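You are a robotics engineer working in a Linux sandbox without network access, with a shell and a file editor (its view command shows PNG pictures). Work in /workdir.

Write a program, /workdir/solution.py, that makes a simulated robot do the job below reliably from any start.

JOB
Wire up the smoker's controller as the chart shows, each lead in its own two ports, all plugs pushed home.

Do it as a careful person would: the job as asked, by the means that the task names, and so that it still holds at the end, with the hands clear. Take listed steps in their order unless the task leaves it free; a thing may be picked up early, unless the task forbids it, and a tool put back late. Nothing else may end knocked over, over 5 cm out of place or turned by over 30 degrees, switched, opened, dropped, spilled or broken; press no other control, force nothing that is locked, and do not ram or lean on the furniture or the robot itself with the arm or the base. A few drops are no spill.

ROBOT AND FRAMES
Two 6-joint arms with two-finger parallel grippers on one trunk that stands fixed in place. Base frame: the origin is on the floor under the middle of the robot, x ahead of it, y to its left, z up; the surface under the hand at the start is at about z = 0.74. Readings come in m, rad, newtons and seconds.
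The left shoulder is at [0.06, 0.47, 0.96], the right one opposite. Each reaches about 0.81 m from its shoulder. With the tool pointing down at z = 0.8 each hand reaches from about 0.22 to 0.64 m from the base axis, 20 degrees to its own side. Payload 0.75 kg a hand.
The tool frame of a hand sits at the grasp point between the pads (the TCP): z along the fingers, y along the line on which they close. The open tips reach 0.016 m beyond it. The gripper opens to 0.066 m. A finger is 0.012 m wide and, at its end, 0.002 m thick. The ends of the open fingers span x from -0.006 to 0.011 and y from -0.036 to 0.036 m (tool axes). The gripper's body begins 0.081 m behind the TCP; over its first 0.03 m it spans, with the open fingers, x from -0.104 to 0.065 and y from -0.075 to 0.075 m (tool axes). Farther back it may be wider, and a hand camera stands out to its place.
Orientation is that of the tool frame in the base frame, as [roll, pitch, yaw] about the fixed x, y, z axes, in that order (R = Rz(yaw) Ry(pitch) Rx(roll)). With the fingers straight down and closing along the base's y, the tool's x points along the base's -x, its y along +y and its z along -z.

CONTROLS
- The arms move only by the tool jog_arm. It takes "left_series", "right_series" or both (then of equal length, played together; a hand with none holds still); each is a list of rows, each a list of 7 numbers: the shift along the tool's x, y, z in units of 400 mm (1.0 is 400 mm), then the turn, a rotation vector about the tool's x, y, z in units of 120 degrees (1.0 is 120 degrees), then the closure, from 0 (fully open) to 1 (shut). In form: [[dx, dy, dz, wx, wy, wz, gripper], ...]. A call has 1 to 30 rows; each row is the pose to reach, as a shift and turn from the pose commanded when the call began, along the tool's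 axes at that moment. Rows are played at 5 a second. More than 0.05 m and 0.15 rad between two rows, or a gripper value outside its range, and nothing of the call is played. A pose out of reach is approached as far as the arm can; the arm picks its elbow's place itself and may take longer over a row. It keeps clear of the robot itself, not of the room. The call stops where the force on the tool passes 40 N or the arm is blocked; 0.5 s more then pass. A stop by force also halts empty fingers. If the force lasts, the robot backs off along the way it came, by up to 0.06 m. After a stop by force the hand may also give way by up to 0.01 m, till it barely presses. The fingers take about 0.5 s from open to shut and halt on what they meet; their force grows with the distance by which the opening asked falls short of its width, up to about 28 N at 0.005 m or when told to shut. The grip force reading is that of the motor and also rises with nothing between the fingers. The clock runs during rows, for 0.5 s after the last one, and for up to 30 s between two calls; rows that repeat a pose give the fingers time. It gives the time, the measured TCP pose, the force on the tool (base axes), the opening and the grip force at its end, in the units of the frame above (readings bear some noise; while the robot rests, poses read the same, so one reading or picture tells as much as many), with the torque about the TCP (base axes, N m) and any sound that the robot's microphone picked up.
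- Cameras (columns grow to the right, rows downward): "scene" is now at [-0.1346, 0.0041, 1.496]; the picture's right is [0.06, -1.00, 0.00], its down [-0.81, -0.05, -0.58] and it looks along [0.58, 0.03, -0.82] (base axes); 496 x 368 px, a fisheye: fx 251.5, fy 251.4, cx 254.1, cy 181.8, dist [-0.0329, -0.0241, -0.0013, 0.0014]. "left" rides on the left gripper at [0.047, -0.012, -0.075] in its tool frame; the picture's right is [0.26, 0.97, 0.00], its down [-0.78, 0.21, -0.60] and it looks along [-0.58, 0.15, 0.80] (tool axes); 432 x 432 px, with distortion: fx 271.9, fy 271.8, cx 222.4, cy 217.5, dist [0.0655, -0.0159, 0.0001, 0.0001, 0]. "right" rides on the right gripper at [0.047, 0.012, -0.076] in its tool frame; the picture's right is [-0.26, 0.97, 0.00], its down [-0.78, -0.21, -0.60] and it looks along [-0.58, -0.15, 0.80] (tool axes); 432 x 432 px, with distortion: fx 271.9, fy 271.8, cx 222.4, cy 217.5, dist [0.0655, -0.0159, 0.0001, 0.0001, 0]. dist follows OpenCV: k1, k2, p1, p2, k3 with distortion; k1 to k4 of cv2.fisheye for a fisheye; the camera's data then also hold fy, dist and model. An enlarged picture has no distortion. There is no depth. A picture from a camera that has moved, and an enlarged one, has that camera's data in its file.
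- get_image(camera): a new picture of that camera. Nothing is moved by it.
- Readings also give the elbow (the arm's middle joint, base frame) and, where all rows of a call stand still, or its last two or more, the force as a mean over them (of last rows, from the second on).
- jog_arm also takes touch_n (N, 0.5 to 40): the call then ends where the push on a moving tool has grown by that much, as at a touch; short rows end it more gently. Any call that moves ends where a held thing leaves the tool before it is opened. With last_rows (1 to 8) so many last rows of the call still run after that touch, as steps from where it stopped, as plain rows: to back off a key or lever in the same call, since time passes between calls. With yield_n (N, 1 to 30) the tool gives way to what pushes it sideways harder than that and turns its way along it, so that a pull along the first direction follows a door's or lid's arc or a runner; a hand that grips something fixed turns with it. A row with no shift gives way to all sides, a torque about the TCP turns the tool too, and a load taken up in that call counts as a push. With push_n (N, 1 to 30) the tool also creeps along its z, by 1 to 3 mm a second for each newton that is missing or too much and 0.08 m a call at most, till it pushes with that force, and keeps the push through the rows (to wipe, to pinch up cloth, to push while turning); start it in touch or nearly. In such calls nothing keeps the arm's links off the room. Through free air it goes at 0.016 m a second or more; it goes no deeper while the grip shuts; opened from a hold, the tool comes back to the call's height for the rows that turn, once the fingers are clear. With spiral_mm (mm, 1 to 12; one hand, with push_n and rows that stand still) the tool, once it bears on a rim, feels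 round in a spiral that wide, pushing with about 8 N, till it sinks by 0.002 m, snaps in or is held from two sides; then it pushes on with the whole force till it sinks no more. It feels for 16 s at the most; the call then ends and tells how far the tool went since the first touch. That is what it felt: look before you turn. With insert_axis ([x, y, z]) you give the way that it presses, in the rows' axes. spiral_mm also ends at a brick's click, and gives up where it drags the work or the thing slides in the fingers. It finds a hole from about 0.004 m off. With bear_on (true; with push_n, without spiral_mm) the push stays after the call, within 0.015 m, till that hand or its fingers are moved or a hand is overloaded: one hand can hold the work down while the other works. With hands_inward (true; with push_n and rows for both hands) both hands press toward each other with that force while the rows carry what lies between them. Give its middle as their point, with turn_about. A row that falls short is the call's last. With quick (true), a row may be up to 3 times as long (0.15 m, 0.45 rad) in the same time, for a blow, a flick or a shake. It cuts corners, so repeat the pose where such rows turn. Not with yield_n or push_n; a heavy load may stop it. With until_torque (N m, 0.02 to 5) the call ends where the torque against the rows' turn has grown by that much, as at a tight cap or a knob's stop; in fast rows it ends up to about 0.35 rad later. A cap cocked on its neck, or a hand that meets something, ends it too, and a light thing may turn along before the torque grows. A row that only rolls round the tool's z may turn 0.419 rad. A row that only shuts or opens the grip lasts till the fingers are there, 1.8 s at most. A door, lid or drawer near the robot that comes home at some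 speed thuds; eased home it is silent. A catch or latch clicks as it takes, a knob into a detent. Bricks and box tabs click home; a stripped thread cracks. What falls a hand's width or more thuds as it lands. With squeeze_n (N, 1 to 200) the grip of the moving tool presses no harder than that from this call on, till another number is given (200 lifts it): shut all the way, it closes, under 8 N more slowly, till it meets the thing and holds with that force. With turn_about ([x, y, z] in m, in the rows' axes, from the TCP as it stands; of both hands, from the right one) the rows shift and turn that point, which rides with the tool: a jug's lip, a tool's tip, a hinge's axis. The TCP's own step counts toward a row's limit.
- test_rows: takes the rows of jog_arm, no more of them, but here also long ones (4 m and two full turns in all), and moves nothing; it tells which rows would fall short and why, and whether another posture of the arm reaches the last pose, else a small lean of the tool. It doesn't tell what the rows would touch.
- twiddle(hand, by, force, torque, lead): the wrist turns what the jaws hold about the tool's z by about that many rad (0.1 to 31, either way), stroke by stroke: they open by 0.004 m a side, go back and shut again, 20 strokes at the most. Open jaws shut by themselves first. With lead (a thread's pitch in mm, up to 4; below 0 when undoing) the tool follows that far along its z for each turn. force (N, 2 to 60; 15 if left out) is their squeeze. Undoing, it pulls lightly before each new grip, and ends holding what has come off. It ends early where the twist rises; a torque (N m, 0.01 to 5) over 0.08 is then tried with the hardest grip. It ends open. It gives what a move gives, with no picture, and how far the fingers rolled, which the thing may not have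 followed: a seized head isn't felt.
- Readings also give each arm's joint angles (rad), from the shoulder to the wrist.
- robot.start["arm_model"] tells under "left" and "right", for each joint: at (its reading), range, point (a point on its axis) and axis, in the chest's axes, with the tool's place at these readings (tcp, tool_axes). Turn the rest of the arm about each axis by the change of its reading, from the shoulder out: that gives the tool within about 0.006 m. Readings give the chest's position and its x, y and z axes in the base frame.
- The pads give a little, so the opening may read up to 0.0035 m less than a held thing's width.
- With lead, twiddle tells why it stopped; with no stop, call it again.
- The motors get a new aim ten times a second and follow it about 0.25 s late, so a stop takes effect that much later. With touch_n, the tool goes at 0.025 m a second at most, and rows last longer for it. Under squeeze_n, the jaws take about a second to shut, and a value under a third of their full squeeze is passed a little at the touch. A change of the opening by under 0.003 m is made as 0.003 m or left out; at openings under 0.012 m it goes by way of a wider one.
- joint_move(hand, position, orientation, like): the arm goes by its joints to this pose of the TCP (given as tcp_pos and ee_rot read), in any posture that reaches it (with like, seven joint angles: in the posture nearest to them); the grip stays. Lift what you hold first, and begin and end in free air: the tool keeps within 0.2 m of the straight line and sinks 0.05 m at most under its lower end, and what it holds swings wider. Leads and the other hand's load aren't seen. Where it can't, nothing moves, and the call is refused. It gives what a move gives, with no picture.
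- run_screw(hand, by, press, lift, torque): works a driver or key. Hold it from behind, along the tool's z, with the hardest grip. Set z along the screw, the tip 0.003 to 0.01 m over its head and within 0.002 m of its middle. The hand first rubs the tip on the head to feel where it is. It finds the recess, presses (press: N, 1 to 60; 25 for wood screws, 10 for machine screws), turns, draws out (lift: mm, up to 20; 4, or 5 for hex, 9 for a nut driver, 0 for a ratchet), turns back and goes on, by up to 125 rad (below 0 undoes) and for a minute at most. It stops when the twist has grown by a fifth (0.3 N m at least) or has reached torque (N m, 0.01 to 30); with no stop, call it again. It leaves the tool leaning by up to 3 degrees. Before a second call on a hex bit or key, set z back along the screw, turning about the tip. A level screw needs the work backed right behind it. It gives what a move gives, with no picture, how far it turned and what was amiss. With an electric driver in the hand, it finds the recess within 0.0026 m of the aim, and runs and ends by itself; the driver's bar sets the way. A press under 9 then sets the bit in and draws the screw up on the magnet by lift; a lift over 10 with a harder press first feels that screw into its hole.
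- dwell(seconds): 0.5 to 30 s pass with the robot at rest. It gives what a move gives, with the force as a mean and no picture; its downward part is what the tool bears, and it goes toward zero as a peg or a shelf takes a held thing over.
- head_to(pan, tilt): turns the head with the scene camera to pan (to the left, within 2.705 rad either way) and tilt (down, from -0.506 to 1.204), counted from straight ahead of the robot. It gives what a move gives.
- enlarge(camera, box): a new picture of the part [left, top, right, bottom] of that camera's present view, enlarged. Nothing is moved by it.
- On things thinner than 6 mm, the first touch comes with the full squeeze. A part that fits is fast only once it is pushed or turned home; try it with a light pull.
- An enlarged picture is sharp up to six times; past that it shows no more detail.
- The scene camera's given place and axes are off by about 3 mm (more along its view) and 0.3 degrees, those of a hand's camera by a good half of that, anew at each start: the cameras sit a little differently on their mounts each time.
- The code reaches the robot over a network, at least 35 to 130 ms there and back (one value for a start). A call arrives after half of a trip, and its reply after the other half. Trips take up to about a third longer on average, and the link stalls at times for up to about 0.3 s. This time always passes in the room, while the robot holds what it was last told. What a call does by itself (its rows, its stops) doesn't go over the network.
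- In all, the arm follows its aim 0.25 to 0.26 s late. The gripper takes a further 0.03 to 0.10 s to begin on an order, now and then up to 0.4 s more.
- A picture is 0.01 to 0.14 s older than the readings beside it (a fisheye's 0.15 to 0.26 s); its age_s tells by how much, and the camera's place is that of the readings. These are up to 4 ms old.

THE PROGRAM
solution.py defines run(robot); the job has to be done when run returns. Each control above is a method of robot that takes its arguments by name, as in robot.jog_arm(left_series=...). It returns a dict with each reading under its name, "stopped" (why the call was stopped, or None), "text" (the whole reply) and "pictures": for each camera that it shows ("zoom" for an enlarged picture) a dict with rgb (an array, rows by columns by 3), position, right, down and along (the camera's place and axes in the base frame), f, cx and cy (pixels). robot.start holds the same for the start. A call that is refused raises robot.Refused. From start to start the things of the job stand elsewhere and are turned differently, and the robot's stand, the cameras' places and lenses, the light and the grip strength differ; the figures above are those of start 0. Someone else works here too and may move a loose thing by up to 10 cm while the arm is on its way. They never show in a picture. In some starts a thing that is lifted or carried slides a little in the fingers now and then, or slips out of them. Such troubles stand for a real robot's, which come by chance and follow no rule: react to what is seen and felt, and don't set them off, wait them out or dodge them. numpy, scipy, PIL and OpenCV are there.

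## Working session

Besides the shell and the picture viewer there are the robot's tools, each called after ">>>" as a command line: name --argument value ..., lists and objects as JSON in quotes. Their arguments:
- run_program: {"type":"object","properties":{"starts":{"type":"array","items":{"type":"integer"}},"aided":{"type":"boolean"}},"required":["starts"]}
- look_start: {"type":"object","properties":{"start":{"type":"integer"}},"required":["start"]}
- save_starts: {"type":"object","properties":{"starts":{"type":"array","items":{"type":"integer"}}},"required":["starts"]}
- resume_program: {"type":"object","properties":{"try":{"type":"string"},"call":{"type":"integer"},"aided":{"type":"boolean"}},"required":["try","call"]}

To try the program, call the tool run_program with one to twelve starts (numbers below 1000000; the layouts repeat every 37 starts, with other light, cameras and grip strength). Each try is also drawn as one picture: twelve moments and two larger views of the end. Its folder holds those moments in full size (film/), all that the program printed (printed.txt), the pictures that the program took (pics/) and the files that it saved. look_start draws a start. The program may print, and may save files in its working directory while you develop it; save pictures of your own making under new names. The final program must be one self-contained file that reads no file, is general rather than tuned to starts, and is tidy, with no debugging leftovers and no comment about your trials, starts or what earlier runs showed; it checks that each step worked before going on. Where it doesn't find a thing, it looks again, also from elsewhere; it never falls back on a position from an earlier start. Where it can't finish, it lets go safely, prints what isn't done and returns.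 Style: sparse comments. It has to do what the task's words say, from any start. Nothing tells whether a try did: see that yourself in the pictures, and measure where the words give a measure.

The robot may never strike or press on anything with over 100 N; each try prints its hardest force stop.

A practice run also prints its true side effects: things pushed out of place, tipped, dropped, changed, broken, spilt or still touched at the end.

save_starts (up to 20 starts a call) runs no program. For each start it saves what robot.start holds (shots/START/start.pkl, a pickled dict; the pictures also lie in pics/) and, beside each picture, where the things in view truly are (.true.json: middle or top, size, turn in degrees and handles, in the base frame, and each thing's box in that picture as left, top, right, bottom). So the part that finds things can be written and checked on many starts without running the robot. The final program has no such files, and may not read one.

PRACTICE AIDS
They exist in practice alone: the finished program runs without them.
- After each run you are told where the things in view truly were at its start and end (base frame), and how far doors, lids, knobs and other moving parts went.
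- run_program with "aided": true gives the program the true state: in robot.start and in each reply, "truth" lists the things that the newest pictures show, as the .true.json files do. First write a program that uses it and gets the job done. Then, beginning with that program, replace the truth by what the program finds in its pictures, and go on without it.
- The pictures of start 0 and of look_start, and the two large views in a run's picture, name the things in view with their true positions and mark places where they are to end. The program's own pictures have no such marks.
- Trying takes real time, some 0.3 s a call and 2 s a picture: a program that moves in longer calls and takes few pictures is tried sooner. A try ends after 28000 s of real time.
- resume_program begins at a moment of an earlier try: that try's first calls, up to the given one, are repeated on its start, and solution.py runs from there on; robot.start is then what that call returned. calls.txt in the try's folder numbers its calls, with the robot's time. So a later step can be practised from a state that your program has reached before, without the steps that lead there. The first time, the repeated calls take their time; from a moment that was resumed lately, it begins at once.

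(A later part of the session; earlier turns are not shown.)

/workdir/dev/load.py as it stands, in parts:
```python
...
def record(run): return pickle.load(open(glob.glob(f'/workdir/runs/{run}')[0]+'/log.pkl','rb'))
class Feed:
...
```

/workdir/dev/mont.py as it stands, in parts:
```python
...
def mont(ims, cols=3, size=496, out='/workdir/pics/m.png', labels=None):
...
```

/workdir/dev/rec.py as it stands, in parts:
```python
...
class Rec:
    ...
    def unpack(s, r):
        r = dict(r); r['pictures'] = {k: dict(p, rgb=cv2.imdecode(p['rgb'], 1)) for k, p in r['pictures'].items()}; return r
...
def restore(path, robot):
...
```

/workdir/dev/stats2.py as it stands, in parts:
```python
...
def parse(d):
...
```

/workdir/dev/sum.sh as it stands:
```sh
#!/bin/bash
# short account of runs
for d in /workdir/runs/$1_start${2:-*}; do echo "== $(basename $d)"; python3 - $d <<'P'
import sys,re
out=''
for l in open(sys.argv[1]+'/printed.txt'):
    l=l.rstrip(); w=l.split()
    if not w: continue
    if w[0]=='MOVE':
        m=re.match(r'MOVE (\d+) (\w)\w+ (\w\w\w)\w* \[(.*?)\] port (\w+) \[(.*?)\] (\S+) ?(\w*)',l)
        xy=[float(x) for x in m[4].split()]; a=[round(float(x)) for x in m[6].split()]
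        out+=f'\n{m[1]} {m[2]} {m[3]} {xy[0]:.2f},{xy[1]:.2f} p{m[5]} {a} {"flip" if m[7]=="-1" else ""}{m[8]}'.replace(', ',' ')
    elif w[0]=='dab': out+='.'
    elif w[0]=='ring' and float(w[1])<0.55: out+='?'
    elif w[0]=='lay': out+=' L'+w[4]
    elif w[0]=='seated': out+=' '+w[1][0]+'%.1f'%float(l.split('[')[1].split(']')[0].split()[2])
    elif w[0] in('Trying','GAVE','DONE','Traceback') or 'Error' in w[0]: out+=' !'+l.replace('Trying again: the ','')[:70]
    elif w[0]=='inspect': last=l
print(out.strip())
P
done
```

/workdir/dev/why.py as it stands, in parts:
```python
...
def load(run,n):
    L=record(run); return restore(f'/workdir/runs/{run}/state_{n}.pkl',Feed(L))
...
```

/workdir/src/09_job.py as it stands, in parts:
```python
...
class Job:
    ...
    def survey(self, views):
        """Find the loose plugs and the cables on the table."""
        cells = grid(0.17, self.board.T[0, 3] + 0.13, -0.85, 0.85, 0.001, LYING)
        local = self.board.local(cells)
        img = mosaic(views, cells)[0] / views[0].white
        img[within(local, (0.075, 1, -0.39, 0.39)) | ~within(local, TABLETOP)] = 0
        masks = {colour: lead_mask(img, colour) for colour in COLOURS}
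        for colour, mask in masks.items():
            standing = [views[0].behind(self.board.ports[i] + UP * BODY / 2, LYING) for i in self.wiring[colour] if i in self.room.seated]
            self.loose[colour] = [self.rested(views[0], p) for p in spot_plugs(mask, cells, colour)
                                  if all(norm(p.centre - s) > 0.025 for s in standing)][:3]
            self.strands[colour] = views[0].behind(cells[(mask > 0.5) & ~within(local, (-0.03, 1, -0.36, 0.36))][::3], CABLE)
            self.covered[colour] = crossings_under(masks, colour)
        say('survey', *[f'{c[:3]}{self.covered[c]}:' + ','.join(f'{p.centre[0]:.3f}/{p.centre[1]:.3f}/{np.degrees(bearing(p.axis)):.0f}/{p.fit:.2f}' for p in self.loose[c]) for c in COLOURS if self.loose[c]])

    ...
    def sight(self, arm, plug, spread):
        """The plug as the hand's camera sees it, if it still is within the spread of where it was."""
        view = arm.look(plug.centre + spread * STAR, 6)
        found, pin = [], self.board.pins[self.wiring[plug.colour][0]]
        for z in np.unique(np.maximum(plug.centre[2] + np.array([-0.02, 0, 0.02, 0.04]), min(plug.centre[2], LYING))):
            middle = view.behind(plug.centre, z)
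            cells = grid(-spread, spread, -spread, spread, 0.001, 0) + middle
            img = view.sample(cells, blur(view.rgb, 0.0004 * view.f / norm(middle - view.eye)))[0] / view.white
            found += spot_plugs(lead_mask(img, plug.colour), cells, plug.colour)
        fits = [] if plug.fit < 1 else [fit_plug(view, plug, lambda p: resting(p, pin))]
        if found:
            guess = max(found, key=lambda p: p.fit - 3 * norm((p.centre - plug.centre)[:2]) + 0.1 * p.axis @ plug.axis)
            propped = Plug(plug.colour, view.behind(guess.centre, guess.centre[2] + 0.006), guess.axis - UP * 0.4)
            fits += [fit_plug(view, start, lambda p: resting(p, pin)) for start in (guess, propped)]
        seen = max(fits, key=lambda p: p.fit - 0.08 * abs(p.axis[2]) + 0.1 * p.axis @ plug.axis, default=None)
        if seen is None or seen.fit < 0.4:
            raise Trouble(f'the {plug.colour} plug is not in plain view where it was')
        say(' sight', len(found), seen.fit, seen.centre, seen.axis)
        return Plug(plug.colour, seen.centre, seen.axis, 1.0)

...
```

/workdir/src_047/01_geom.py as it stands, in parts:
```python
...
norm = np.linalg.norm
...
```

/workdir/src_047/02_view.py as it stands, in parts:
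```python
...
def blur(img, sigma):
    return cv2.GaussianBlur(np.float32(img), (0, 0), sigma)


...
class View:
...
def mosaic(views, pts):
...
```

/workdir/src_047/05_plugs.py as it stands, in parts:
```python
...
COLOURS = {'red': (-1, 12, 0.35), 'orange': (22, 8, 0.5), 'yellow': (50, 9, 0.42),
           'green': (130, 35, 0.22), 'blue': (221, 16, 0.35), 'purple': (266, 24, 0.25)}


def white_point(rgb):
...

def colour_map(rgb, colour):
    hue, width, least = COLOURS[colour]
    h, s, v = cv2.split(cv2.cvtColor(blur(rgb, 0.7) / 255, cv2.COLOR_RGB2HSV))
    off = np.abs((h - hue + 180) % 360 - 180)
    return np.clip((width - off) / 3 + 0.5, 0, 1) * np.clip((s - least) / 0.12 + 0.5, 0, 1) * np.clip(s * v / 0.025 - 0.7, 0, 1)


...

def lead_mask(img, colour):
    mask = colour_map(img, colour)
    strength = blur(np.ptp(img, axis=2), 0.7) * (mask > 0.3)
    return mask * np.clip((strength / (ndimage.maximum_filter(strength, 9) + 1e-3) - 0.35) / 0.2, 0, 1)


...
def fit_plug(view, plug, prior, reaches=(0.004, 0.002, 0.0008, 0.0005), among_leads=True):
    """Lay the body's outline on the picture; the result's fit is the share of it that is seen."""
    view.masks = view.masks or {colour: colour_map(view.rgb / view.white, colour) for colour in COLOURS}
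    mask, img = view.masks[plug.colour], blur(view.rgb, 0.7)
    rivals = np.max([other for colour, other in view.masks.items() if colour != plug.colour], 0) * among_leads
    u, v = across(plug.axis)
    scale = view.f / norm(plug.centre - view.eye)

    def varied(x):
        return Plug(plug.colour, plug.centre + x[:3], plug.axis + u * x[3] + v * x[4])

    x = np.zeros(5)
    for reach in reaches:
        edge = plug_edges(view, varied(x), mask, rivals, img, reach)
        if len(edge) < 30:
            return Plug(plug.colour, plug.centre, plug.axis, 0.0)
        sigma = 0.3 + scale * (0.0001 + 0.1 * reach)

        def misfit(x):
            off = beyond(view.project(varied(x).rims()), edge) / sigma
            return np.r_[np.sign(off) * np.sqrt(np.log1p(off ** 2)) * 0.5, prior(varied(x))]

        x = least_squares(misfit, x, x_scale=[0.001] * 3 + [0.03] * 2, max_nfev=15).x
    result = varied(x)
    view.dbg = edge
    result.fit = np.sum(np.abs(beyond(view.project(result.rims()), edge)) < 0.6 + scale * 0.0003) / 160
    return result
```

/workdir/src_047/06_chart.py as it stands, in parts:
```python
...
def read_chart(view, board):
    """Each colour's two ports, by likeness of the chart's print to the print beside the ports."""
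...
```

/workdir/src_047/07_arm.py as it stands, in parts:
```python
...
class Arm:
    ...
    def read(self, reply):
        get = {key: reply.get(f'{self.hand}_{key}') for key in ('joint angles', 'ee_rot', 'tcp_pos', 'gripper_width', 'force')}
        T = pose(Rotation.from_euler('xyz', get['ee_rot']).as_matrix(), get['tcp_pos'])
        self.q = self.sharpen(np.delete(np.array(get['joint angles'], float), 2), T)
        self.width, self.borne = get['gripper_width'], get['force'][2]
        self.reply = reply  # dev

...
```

View /workdir/pics/m.png

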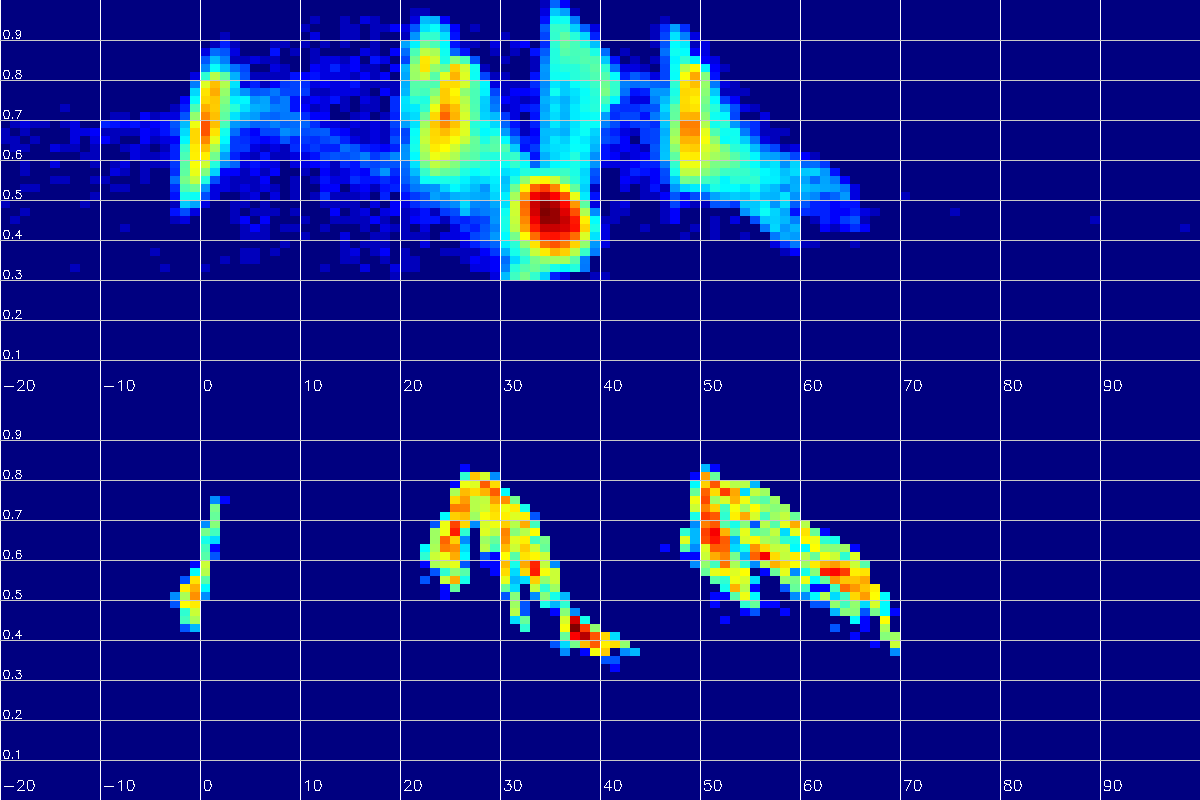

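```bash
cd /workdir && sed -n 1,60p src/06_chart.py && python3 - <<'EOF'
import re
p='src/05_plugs.py'; s=open(p).read()
def sub(s,a,b):
    assert s.count(a)==1,(a,s.count(a)); return s.replace(a,b)
s=sub(s,"""           'green': (130, 35, 0.22), 'blue': (221, 16, 0.35), 'purple': (266, 24, 0.25)}
""","""           'green': (130, 35, 0.22), 'blue': (221, 16, 0.35), 'purple': (266, 24, 0.25)}
GLARE = {'orange': 7, 'yellow': 14}  # how far the hue may rise where the picture's red is at its limit
""")
s=sub(s,"""def colour_map(rgb, colour):
    hue, width, least = COLOURS[colour]
    h, s, v = cv2.split(cv2.cvtColor(blur(rgb, 0.7) / 255, cv2.COLOR_RGB2HSV))
    off = np.abs((h - hue + 180) % 360 - 180)
""","""def colour_map(rgb, white, colour):
    hue, width, least = COLOURS[colour]
    rgb = blur(rgb, 0.7)
    h, s, v = cv2.split(cv2.cvtColor(np.float32(rgb / white / 255), cv2.COLOR_RGB2HSV))
    rise = (h - hue + 180) % 360 - 180
    off = np.maximum(-rise, rise - GLARE.get(colour, 0) * np.clip((rgb[..., 0] - 240) / 10, 0, 1))
""")
s=sub(s,"""def lead_mask(img, colour):
    mask = colour_map(img, colour)
    strength = blur(np.ptp(img, axis=2), 0.7) * (mask > 0.3)
""","""def lead_mask(rgb, white, colour):
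    mask = colour_map(rgb, white, colour)
    strength = blur(np.ptp(rgb / white, axis=2), 0.7) * (mask > 0.3)
""")
s=sub(s,"colour_map(view.rgb / view.white, colour)","colour_map(view.rgb, view.white, colour)")
open(p,'w').write(s)
p='src/06_chart.py'; s=open(p).read()
s=sub(s,"colour_map(view.rgb / view.white, colour)","colour_map(view.rgb, view.white, colour)")
open(p,'w').write(s)
p='src/09_job.py'; s=open(p).read()
s=sub(s,"mosaic(views, cells)[0] / views[0].white","mosaic(views, cells)[0]")
s=sub(s,"lead_mask(img, colour) for","lead_mask(img, views[0].white, colour) for")
s=sub(s,"norm(middle - view.eye)))[0] / view.white","norm(middle - view.eye)))[0]")
s=sub(s,"lead_mask(img, plug.colour)","lead_mask(img, view.white, plug.colour)")
open(p,'w').write(s)
EOF
cat > dev/y4.py <<'EOF'
exec(open('/workdir/dev/load.py').read())
S=pickle.load(open('/workdir/dev/surveys.pkl','rb'))
say=lambda *a: None
class R: Refused=KeyError
def views(job,pics):
    out=[]
    for p in pics:
        v=View(dict(p,rgb=cv2.imdecode(p['rgb'],1))); v.white=job.white; v.T=v.given@job.board.camera_error; out.append(v)
    return out
G=dict(GLARE)
for e in S:
    if max((cv2.imdecode(p['rgb'],1)[...,0].astype(int)-np.maximum(cv2.imdecode(p['rgb'],1)[...,2],140)>100).sum() for p in e['pics'][3:])<30: continue
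    job=restore(f"/workdir/runs/{e['run']}/state_{e['n']}.pkl",R)
    V=views(job,e['pics'][3:]); res=[]
    for g in ({},G):
        GLARE=g; job.survey(V)
        res.append(' '.join(f"{c[:3]}{job.covered[c]}/{len(job.strands[c])}:"+','.join(f'{p.fit:.2f}' for p in job.loose[c]) for c in ('orange','yellow')))
    print(e['run'],e['n'],res[0],' => ',res[1] if res[0]!=res[1] else 'same',flush=True)
EOF
time python3 dev/y4.py
```

```text
# The chart

def stripes(view, board):
    """The two ends of each colour's stripe behind the board, in pixels, the top row first."""
    edge = view.project(apply(board.T, [[0.1, -0.3, PLANK], [0.1, 0.3, PLANK]]))[:, 1].max()
    found = []
    for colour in COLOURS:
        mask = colour_map(view.rgb / view.white, colour) > 0.5
        mask[int(np.clip(edge, 0, view.size[1])):] = False
        labels, _ = ndimage.label(mask)
        for k in np.flatnonzero(np.bincount(labels.ravel())[1:] > 30) + 1:
            uv = np.argwhere(labels == k)[:, ::-1]
            _, spread, axes = np.linalg.svd(uv - uv.mean(0), full_matrices=False)
            way = axes[0] * np.sign(axes[0, 0])
            extent = np.percentile((uv - uv.mean(0)) @ way, [1, 99])
            if spread[0] > 7 * spread[1] and way[0] > 0.8 and 0.06 < np.ptp(extent) / view.f < 0.25:
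                found.append((colour, uv.mean(0) + extent[:, None] * way))
    if not found:
        return []
    groups = [[b for b in found if (np.abs(b[1] - a[1]).mean(0) < np.array([0.03, 0.17]) * view.f).all()] for a in found]
    return sorted(max(groups, key=len), key=lambda stripe: stripe[1][:, 1].mean())


def glyphs(patch, light):
    """The print in a patch, cut to its own bounds and brought to one size."""
    ink = (patch - np.median(patch)) * (1 if light else -1)
    rows, columns = np.nonzero(ink > 0.45 * np.percentile(ink, 99) + 1e-6)
    if len(rows) < 20:
        return np.zeros(24 * 64)
    ink = blur(cv2.resize(ink[rows.min():rows.max() + 1, columns.min():columns.max() + 1], (64, 24)), 1.2)
    return unit(ink.ravel() - ink.mean())


def read_chart(view, board):
    """Each colour's two ports, by likeness of the chart's print to the print beside the ports."""
    rows = stripes(view, board)
    colours = [colour for colour, _ in rows]
    if len(rows) < 5 or len(set(colours)) < len(rows):
        return None
    ends = np.float32([[u, 40 * k + 40] for k in range(len(rows)) for u in (50, 250)])
    H = cv2.findHomography(ends, np.float32([uv for _, uv in rows]).reshape(-1, 2), cv2.RANSAC, 3.0)[0]
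    if H is None:
        return None
    flat = cv2.warpPerspective(gray(view.rgb), H, (420, 280), flags=cv2.INTER_LINEAR | cv2.WARP_INVERSE_MAP)
    colours += [colour for colour in COLOURS if colour not in colours]  # a hidden last row takes what is left
    wiring = {colour: [] for colour in colours}
    for first, columns, half, light in ((0, slice(275, 375), 0.027, False), (6, slice(14, 42), 0.012, True)):
        printed = [glyphs(gray(board.paint(grid(0.015, 0.0375, -half, half, 0.0005, 0) + port, port[2])), light)
                   for port in PORTS[first:first + 6]]
        charted = [glyphs(flat[40 * k + 17:40 * k + 46, columns], light) for k in range(6)]
        likeness = np.array(charted) @ np.array(printed).T
        view.dbg = getattr(view, 'dbg', []) + [likeness]
        match = linear_sum_assignment(-likeness)[1]
        if np.sum((likeness.argmax(1) == match) & (likeness.max(1) > 0.55)) < 5:
            return None
        for colour, k in zip(colours, match):
            wiring[colour].append(first + int(k))
    return wiring
042_start151 60 ora0/913:0.92,0.90 yel0/951:0.90,0.90  =>  same
042_start151 123 ora0/680:0.92 yel0/954:0.90,0.89  =>  same
042_start151 243 ora0/713:0.90,0.89 yel0/955:0.90,0.90  =>  same
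042_start151 358 ora1/699:0.89,0.84 yel0/0:  =>  same
042_start157 60 ora0/873:0.90,0.83 yel0/904:0.91,0.91  =>  same
042_start157 145 ora0/873:0.90,0.82 yel0/905:0.91,0.91  =>  same
042_start157 272 ora0/874:0.90,0.82 yel0/0:  =>  same
042_start157 381 ora0/874:0.90,0.83 yel0/0:  =>  same
042_start169 60 ora0/879:0.93,0.93 yel0/951:0.89,0.87  =>  same
042_start169 127 ora1/866:0.93,0.93 yel0/956:0.89,0.87  =>  same
042_start169 238 ora0/887:0.93,0.92 yel0/951:0.89,0.87  =>  same
042_start169 369 ora0/887:0.93,0.92 yel0/0:  =>  same
042_start170 57 ora0/927:0.89,0.88 yel1/884:0.90,0.82  =>  ora0/927:0.90,0.89 yel1/943:0.90,0.88
042_start170 141 ora0/927:0.89,0.89 yel1/884:0.90,0.81  =>  ora0/927:0.90,0.89 yel1/943:0.90,0.88
042_start170 246 ora0/842:0.94,0.91 yel1/883:0.90,0.81  =>  ora0/843:0.94,0.92 yel1/942:0.90,0.88
042_start170 355 ora2/0: yel1/888:0.90,0.71  =>  ora2/0: yel1/915:0.90,0.73
042_start205 60 ora0/869:0.94,0.94 yel0/898:0.93,0.93  =>  same
042_start205 167 ora0/870:0.94,0.94 yel0/899:0.93,0.93  =>  same
042_start205 311 ora0/0: yel1/883:0.93,0.92  =>  same
042_start205 416 ora0/0: yel0/902:0.93,0.92  =>  same
046_start160 60 ora0/842:0.92,0.92 yel0/907:0.92,0.91  =>  same
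046_start160 138 ora0/836:0.92,0.91 yel0/908:0.92,0.91  =>  same
046_start160 250 ora0/849:0.91,0.90 yel0/232:0.95  =>  same
046_start160 346 ora0/855:0.91,0.91 yel0/0:  =>  same
046_start161 60 ora0/606:0.63 yel0/683:0.92  =>  ora0/786:0.93,0.91 yel0/861:0.92,0.91
046_start161 157 ora1/113:0.56 yel0/682:0.92  =>  ora1/173:0.94 yel0/863:0.92,0.91
046_start161 190 ora1/112: yel0/680:0.92  =>  ora1/173:1.00 yel0/860:0.92,0.91
046_start161 316 ora0/0: yel0/683:0.92  =>  ora0/0: yel0/862:0.92,0.91
046_start163 60 ora0/874:0.93,0.92 yel1/890:0.92,0.92  =>  same
046_start163 149 ora0/874:0.93,0.92 yel1/890:0.92,0.92  =>  same
046_start163 262 ora1/331:0.94 yel2/879:0.92,0.92  =>  same
046_start163 377 ora0/0: yel1/896:0.92,0.92  =>  same
046_start185 60 ora0/889:0.91,0.91 yel0/898:0.93,0.93  =>  same
046_start185 134 ora0/887:0.91,0.91 yel0/902:0.93,0.92  =>  same
046_start185 242 ora2/330:0.95 yel1/891:0.93,0.92  =>  same
046_start185 340 ora0/0: yel0/391:0.90  =>  same
046_start242 60 ora0/867:0.94,0.93 yel0/899:0.93,0.93  =>  same
046_start242 131 ora2/880:0.94,0.93 yel0/873:0.93,0.93  =>  same
046_start242 246 ora0/923:0.92,0.91 yel0/873:0.93,0.93  =>  same
046_start242 361 ora0/901:0.92,0.91 yel0/0:  =>  same
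047_start149 60 ora2/873:0.92,0.91 yel0/861:0.94,0.93  =>  same
047_start149 122 ora3/858:0.92,0.91 yel0/865:0.94,0.93  =>  same
047_start149 239 ora0/898:0.91,0.90 yel0/862:0.94,0.93  =>  same
047_start149 360 ora0/897:0.91,0.90 yel0/0:  =>  same
047_start152 60 ora1/863:0.94,0.92 yel1/825:0.95,0.93  =>  same
047_start152 131 ora1/862:0.94,0.92 yel1/823:0.95,0.93  =>  same
047_start152 230 ora0/853:0.94,0.92 yel0/851:0.95,0.94  =>  same
047_start152 330 ora0/0: yel0/847:0.95,0.94  =>  same
047_start159 57 ora1/851:0.82,0.77 yel1/772:0.91,0.83  =>  same
047_start159 139 ora2/819:0.76,0.75 yel1/778:0.91,0.83  =>  same
047_start159 310 ora0/843:0.82,0.69 yel1/762:0.90,0.82  =>  same
047_start159 434 ora0/817:0.83,0.64 yel0/0:  =>  same
047_start162 60 ora0/844:0.94,0.94 yel0/895:0.93,0.93  =>  same
047_start162 124 ora1/813:0.94,0.73 yel0/903:0.93,0.93  =>  same
047_start162 236 ora0/854:0.95,0.93 yel0/897:0.93,0.93  =>  same
047_start162 403 ora0/407:0.95 yel0/0:  =>  same
047_start203 60 ora0/213: yel1/400:0.84  =>  ora0/583:0.91,0.76 yel1/756:0.91,0.86
047_start203 154 ora0/323:0.87 yel1/386:0.83  =>  ora0/323:0.87 yel1/743:0.91,0.85
047_start203 257 ora0/7: yel1/391:0.83  =>  ora0/7: yel1/749:0.91,0.85
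047_start203 415 ora3/0: yel1/396:0.81  =>  ora3/0: yel1/747:0.89,0.86
047_start227 60 ora0/888:0.93,0.93 yel0/945:0.90,0.86  =>  same
047_start227 133 ora0/887:0.93,0.92 yel0/945:0.90,0.86  =>  same
047_start227 227 ora0/888:0.93,0.93 yel0/945:0.90,0.86  =>  same
047_start227 344 ora0/888:0.93,0.92 yel0/0:  =>  same
047_start231 60 ora0/901:0.90,0.81 yel0/917:0.91,0.91  =>  same
047_start231 134 ora0/899:0.90,0.81 yel0/918:0.91,0.91  =>  same
047_start231 248 ora0/899:0.90,0.81 yel0/0:  =>  same
047_start231 354 ora0/901:0.90,0.80 yel0/0:  =>  same
real	3m36.764s
user	3m31.909s
sys	0m5.660s
```

```bash
cd /workdir && cat > dev/y5.py <<'EOF'
exec(open('/workdir/dev/load.py').read())
L=record('047_start203'); F=Feed(L); job=restore('/workdir/runs/047_start203/state_1014.pkl',F)
def V(job,L,i):
    v=View(Rec.unpack(None,L[i][2])['pictures']['zoom']); v.white=job.white; v.T=v.given@job.board.camera_error; return v
for i in (978,1020,1068,1180):
    job.survey([V(job,L,k) for k in (i-2,i-1,i)]); print(i,[(p.centre,round(p.fit,2)) for p in job.loose['yellow']])
EOF
cat > dev/y6.py <<'EOF'
exec(open('/workdir/dev/load.py').read())
G=dict(GLARE); best=[]
for run in ('047_start203','046_start161','042_start170','046_start185','042_start157','047_start227'):
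    L=record(run); F=Feed(L); job=restore(sorted(glob.glob(f'/workdir/runs/{run}/state_*.pkl'))[0],F)
    for i,e in enumerate(L[:700]):
        if e[0]=='enlarge' and e[1]['camera']=='scene' and i<16:
            v=View(Rec.unpack(None,e[2])['pictures']['zoom']); v.white=job.white; v.T=v.given@job.board.camera_error
            w=read_chart(v,job.board)
            if w: print(run,i,w==job.wiring)
        if e[0] in('enlarge','get_image') and e[1]['camera']!='scene' and i%3==0:
            rgb=cv2.imdecode(list(e[2]['pictures'].values())[0]['rgb'],1); wh=job.arms[e[1]['camera']].white
            if (rgb[...,0]>240).sum()<200: continue
            GLARE={}; a=[colour_map(rgb,wh,c) for c in ('orange','yellow')]
            GLARE=G; b=[colour_map(rgb,wh,c) for c in ('orange','yellow')]
            d=[(y-x) for x,y in zip(a,b)]
            best.append((d[0].sum()+d[1].sum(),run,i,rgb,d))
    best=sorted(best,key=lambda b:-b[0])[:40]
pick=[]; 
for b in best:
    if sum(p[1]==b[1] for p in pick)<3: pick.append(b)
ims=[]
for s,run,i,rgb,d in pick[:8]: print(run,i,s); ims+=[rgb[...,::-1].copy(),np.uint8(np.dstack([0*d[0],d[1]*255,d[0]*255]))]
mont([im[...,::-1].copy() for im in ims],4,330)
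EOF
(time python3 dev/y5.py) 2>&1 | grep -v survey & python3 dev/y6.py; wait; dev/sum.sh 047 198
```

```text
047_start203 12 True
047_start203 13 True
046_start161 12 True
046_start161 13 True
042_start170 12 True
042_start170 13 True
046_start185 12 True
046_start185 13 True
042_start157 12 True
042_start157 13 True
047_start227 12 True
047_start227 13 True
046_start161 252 1202.3557
046_start185 441 281.573
046_start161 69 159.77815
046_start161 75 125.85965
047_start203 69 33.31185
042_start170 420 11.579584
047_start203 105 11.245078
047_start203 111 9.13637
978 [(array([ 0.4131, -0.257 ,  0.7475]), np.float32(0.86))]
1020 [(array([ 0.3251, -0.284 ,  0.7475]), np.float32(0.9))]
1068 [(array([ 0.3441, -0.236 ,  0.7475]), np.float32(0.92))]
1180 [(array([ 0.3111, -0.148 ,  0.7475]), np.float32(0.94))]

real	0m8.028s
user	0m7.292s
sys	0m0.548s
== 047_start198
66 r gre 0.25,-0.37 p4 [40 -30 0 60]  L0.17. T-0.7
107 r gre 0.43,-0.44 p11 [24 15 0 0]  !green plug sits badly in the fingers.
130 r gre 0.42,-0.44 p11 [32 45 0 0]  !fingers did not shut on the green plug alone.
148 r gre 0.43,-0.44 pNone [-20 0 0 0] flip !right arm stopped in row 11 (right hand): the force on the tool passed
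174 r gre 0.45,-0.23 p4 [40 0 0 60] UNPLUG L0.17. T-0.7
215 r gre 0.37,-0.39 p11 [40 -15 0 0] . T-0.3
250 r blu 0.31,-0.36 p5 [40 0 -20 40]  L0.17. T-0.0
287 r blu 0.28,-0.37 p10 [40 -15 0 0] . T-0.7
325 l yel 0.38,0.11 p8 [32 15 -20 40]  L0.17. T-0.5
360 r yel 0.41,-0.07 pNone [-20 0 0 0]  !yellow plug lies otherwise than it seemed.
371 r yel 0.41,-0.07 pNone [-20 15 0 0]  !yellow plug has moved.
386 r yel 0.41,-0.07 pNone [0 -15 0 0] flipROLL !yellow plug lies otherwise than it seemed.
397 r yel 0.47,0.02 p3 [40 10 -40 20] UNPLUG L0.17. T-0.7
439 r yel 0.30,-0.26 p8 [24 -15 10 0] . T-0.2
475 r ora 0.35,-0.02 p6 [32 -15 20 50]  L0.17. T-0.5
511 r ora 0.39,-0.08 pNone [-20 0 0 0]  !orange plug has moved.
524 r ora 0.39,-0.08 pNone [20 15 0 0] flip !orange plug lies otherwise than it seemed.
536 r ora 0.39,-0.08 pNone [0 -15 0 0] 
558 l ora 0.27,-0.02 p1 [24 15 10 0] . T-0.4
593 l red 0.33,0.07 p7 [40 0 -20 40]  L0.17. T-0.3
629 l red 0.34,-0.11 p0 [40 30 0 0] .. T-0.1
668 l pur 0.24,0.08 p2 [40 -45 40 -20]  L0.17. T-0.7
705 l pur 0.25,0.23 p9 [40 0 -10 0] . T-0.5 !DONE
```

View /workdir/pics/m.png

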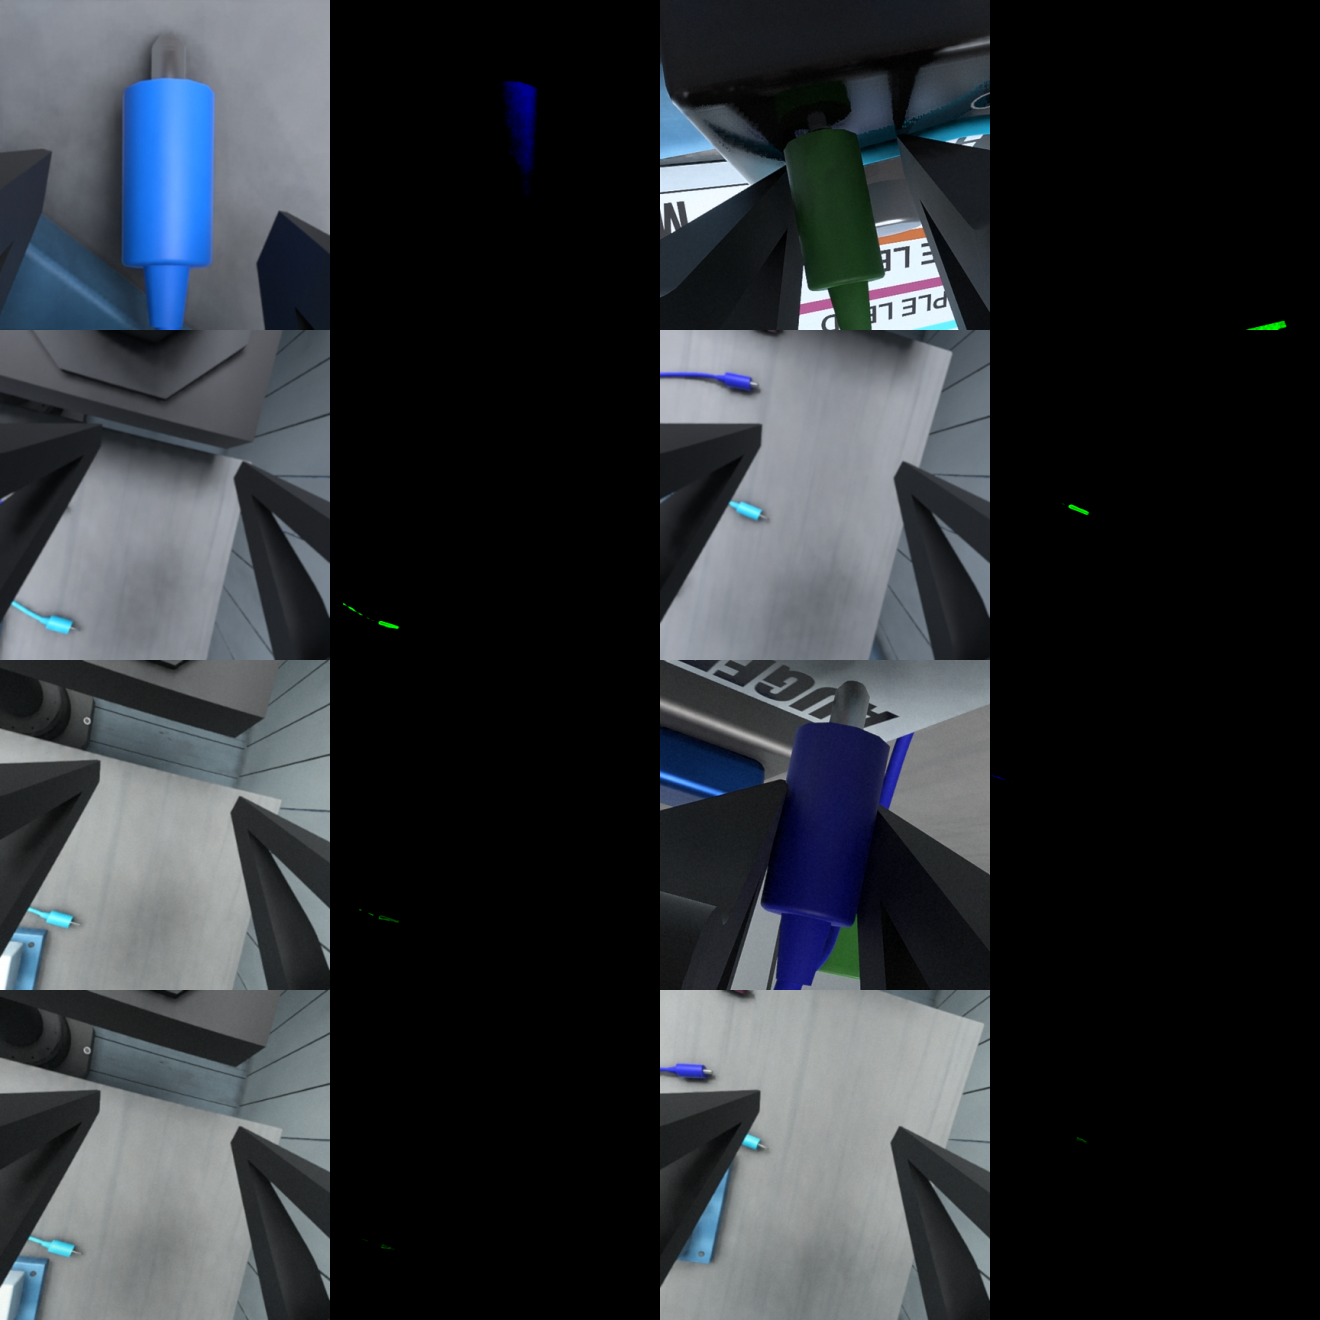

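```bash
cd /workdir && cp -r src src_048 && python3 dev/final.py && python3 -c "
import ast,sys; s=open('solution.py').read(); ast.parse(s); print(len(s.splitlines()))
import solution" && grep -n -i -E "say\(|mark\(|dbg|# dev|pickle|open\(|/workdir|truth" solution.py; head -20 solution.py; cp solution.py dev/final_048.py
```

```text
2019 lines; longest [128, 128, 128, 129, 129, 131, 131, 133, 133, 133, 136, 138]
2018
"""Wire the smoker's controller as its chart shows."""
from collections import namedtuple
from contextlib import suppress
from itertools import product

import cv2
import numpy as np
from scipy import ndimage
from scipy.optimize import least_squares, linear_sum_assignment
from scipy.spatial.distance import cdist
from scipy.spatial.transform import Rotation

SIDE = {'left': 1.0, 'right': -1.0}
UP = np.array([0.0, 0.0, 1.0])
STAR = np.array([[1.0, 0, 0], [-1, 0, 0], [0, 1, 0], [0, -1, 0]])
rad = np.radians
norm = np.linalg.norm


class Trouble(Exception):
```

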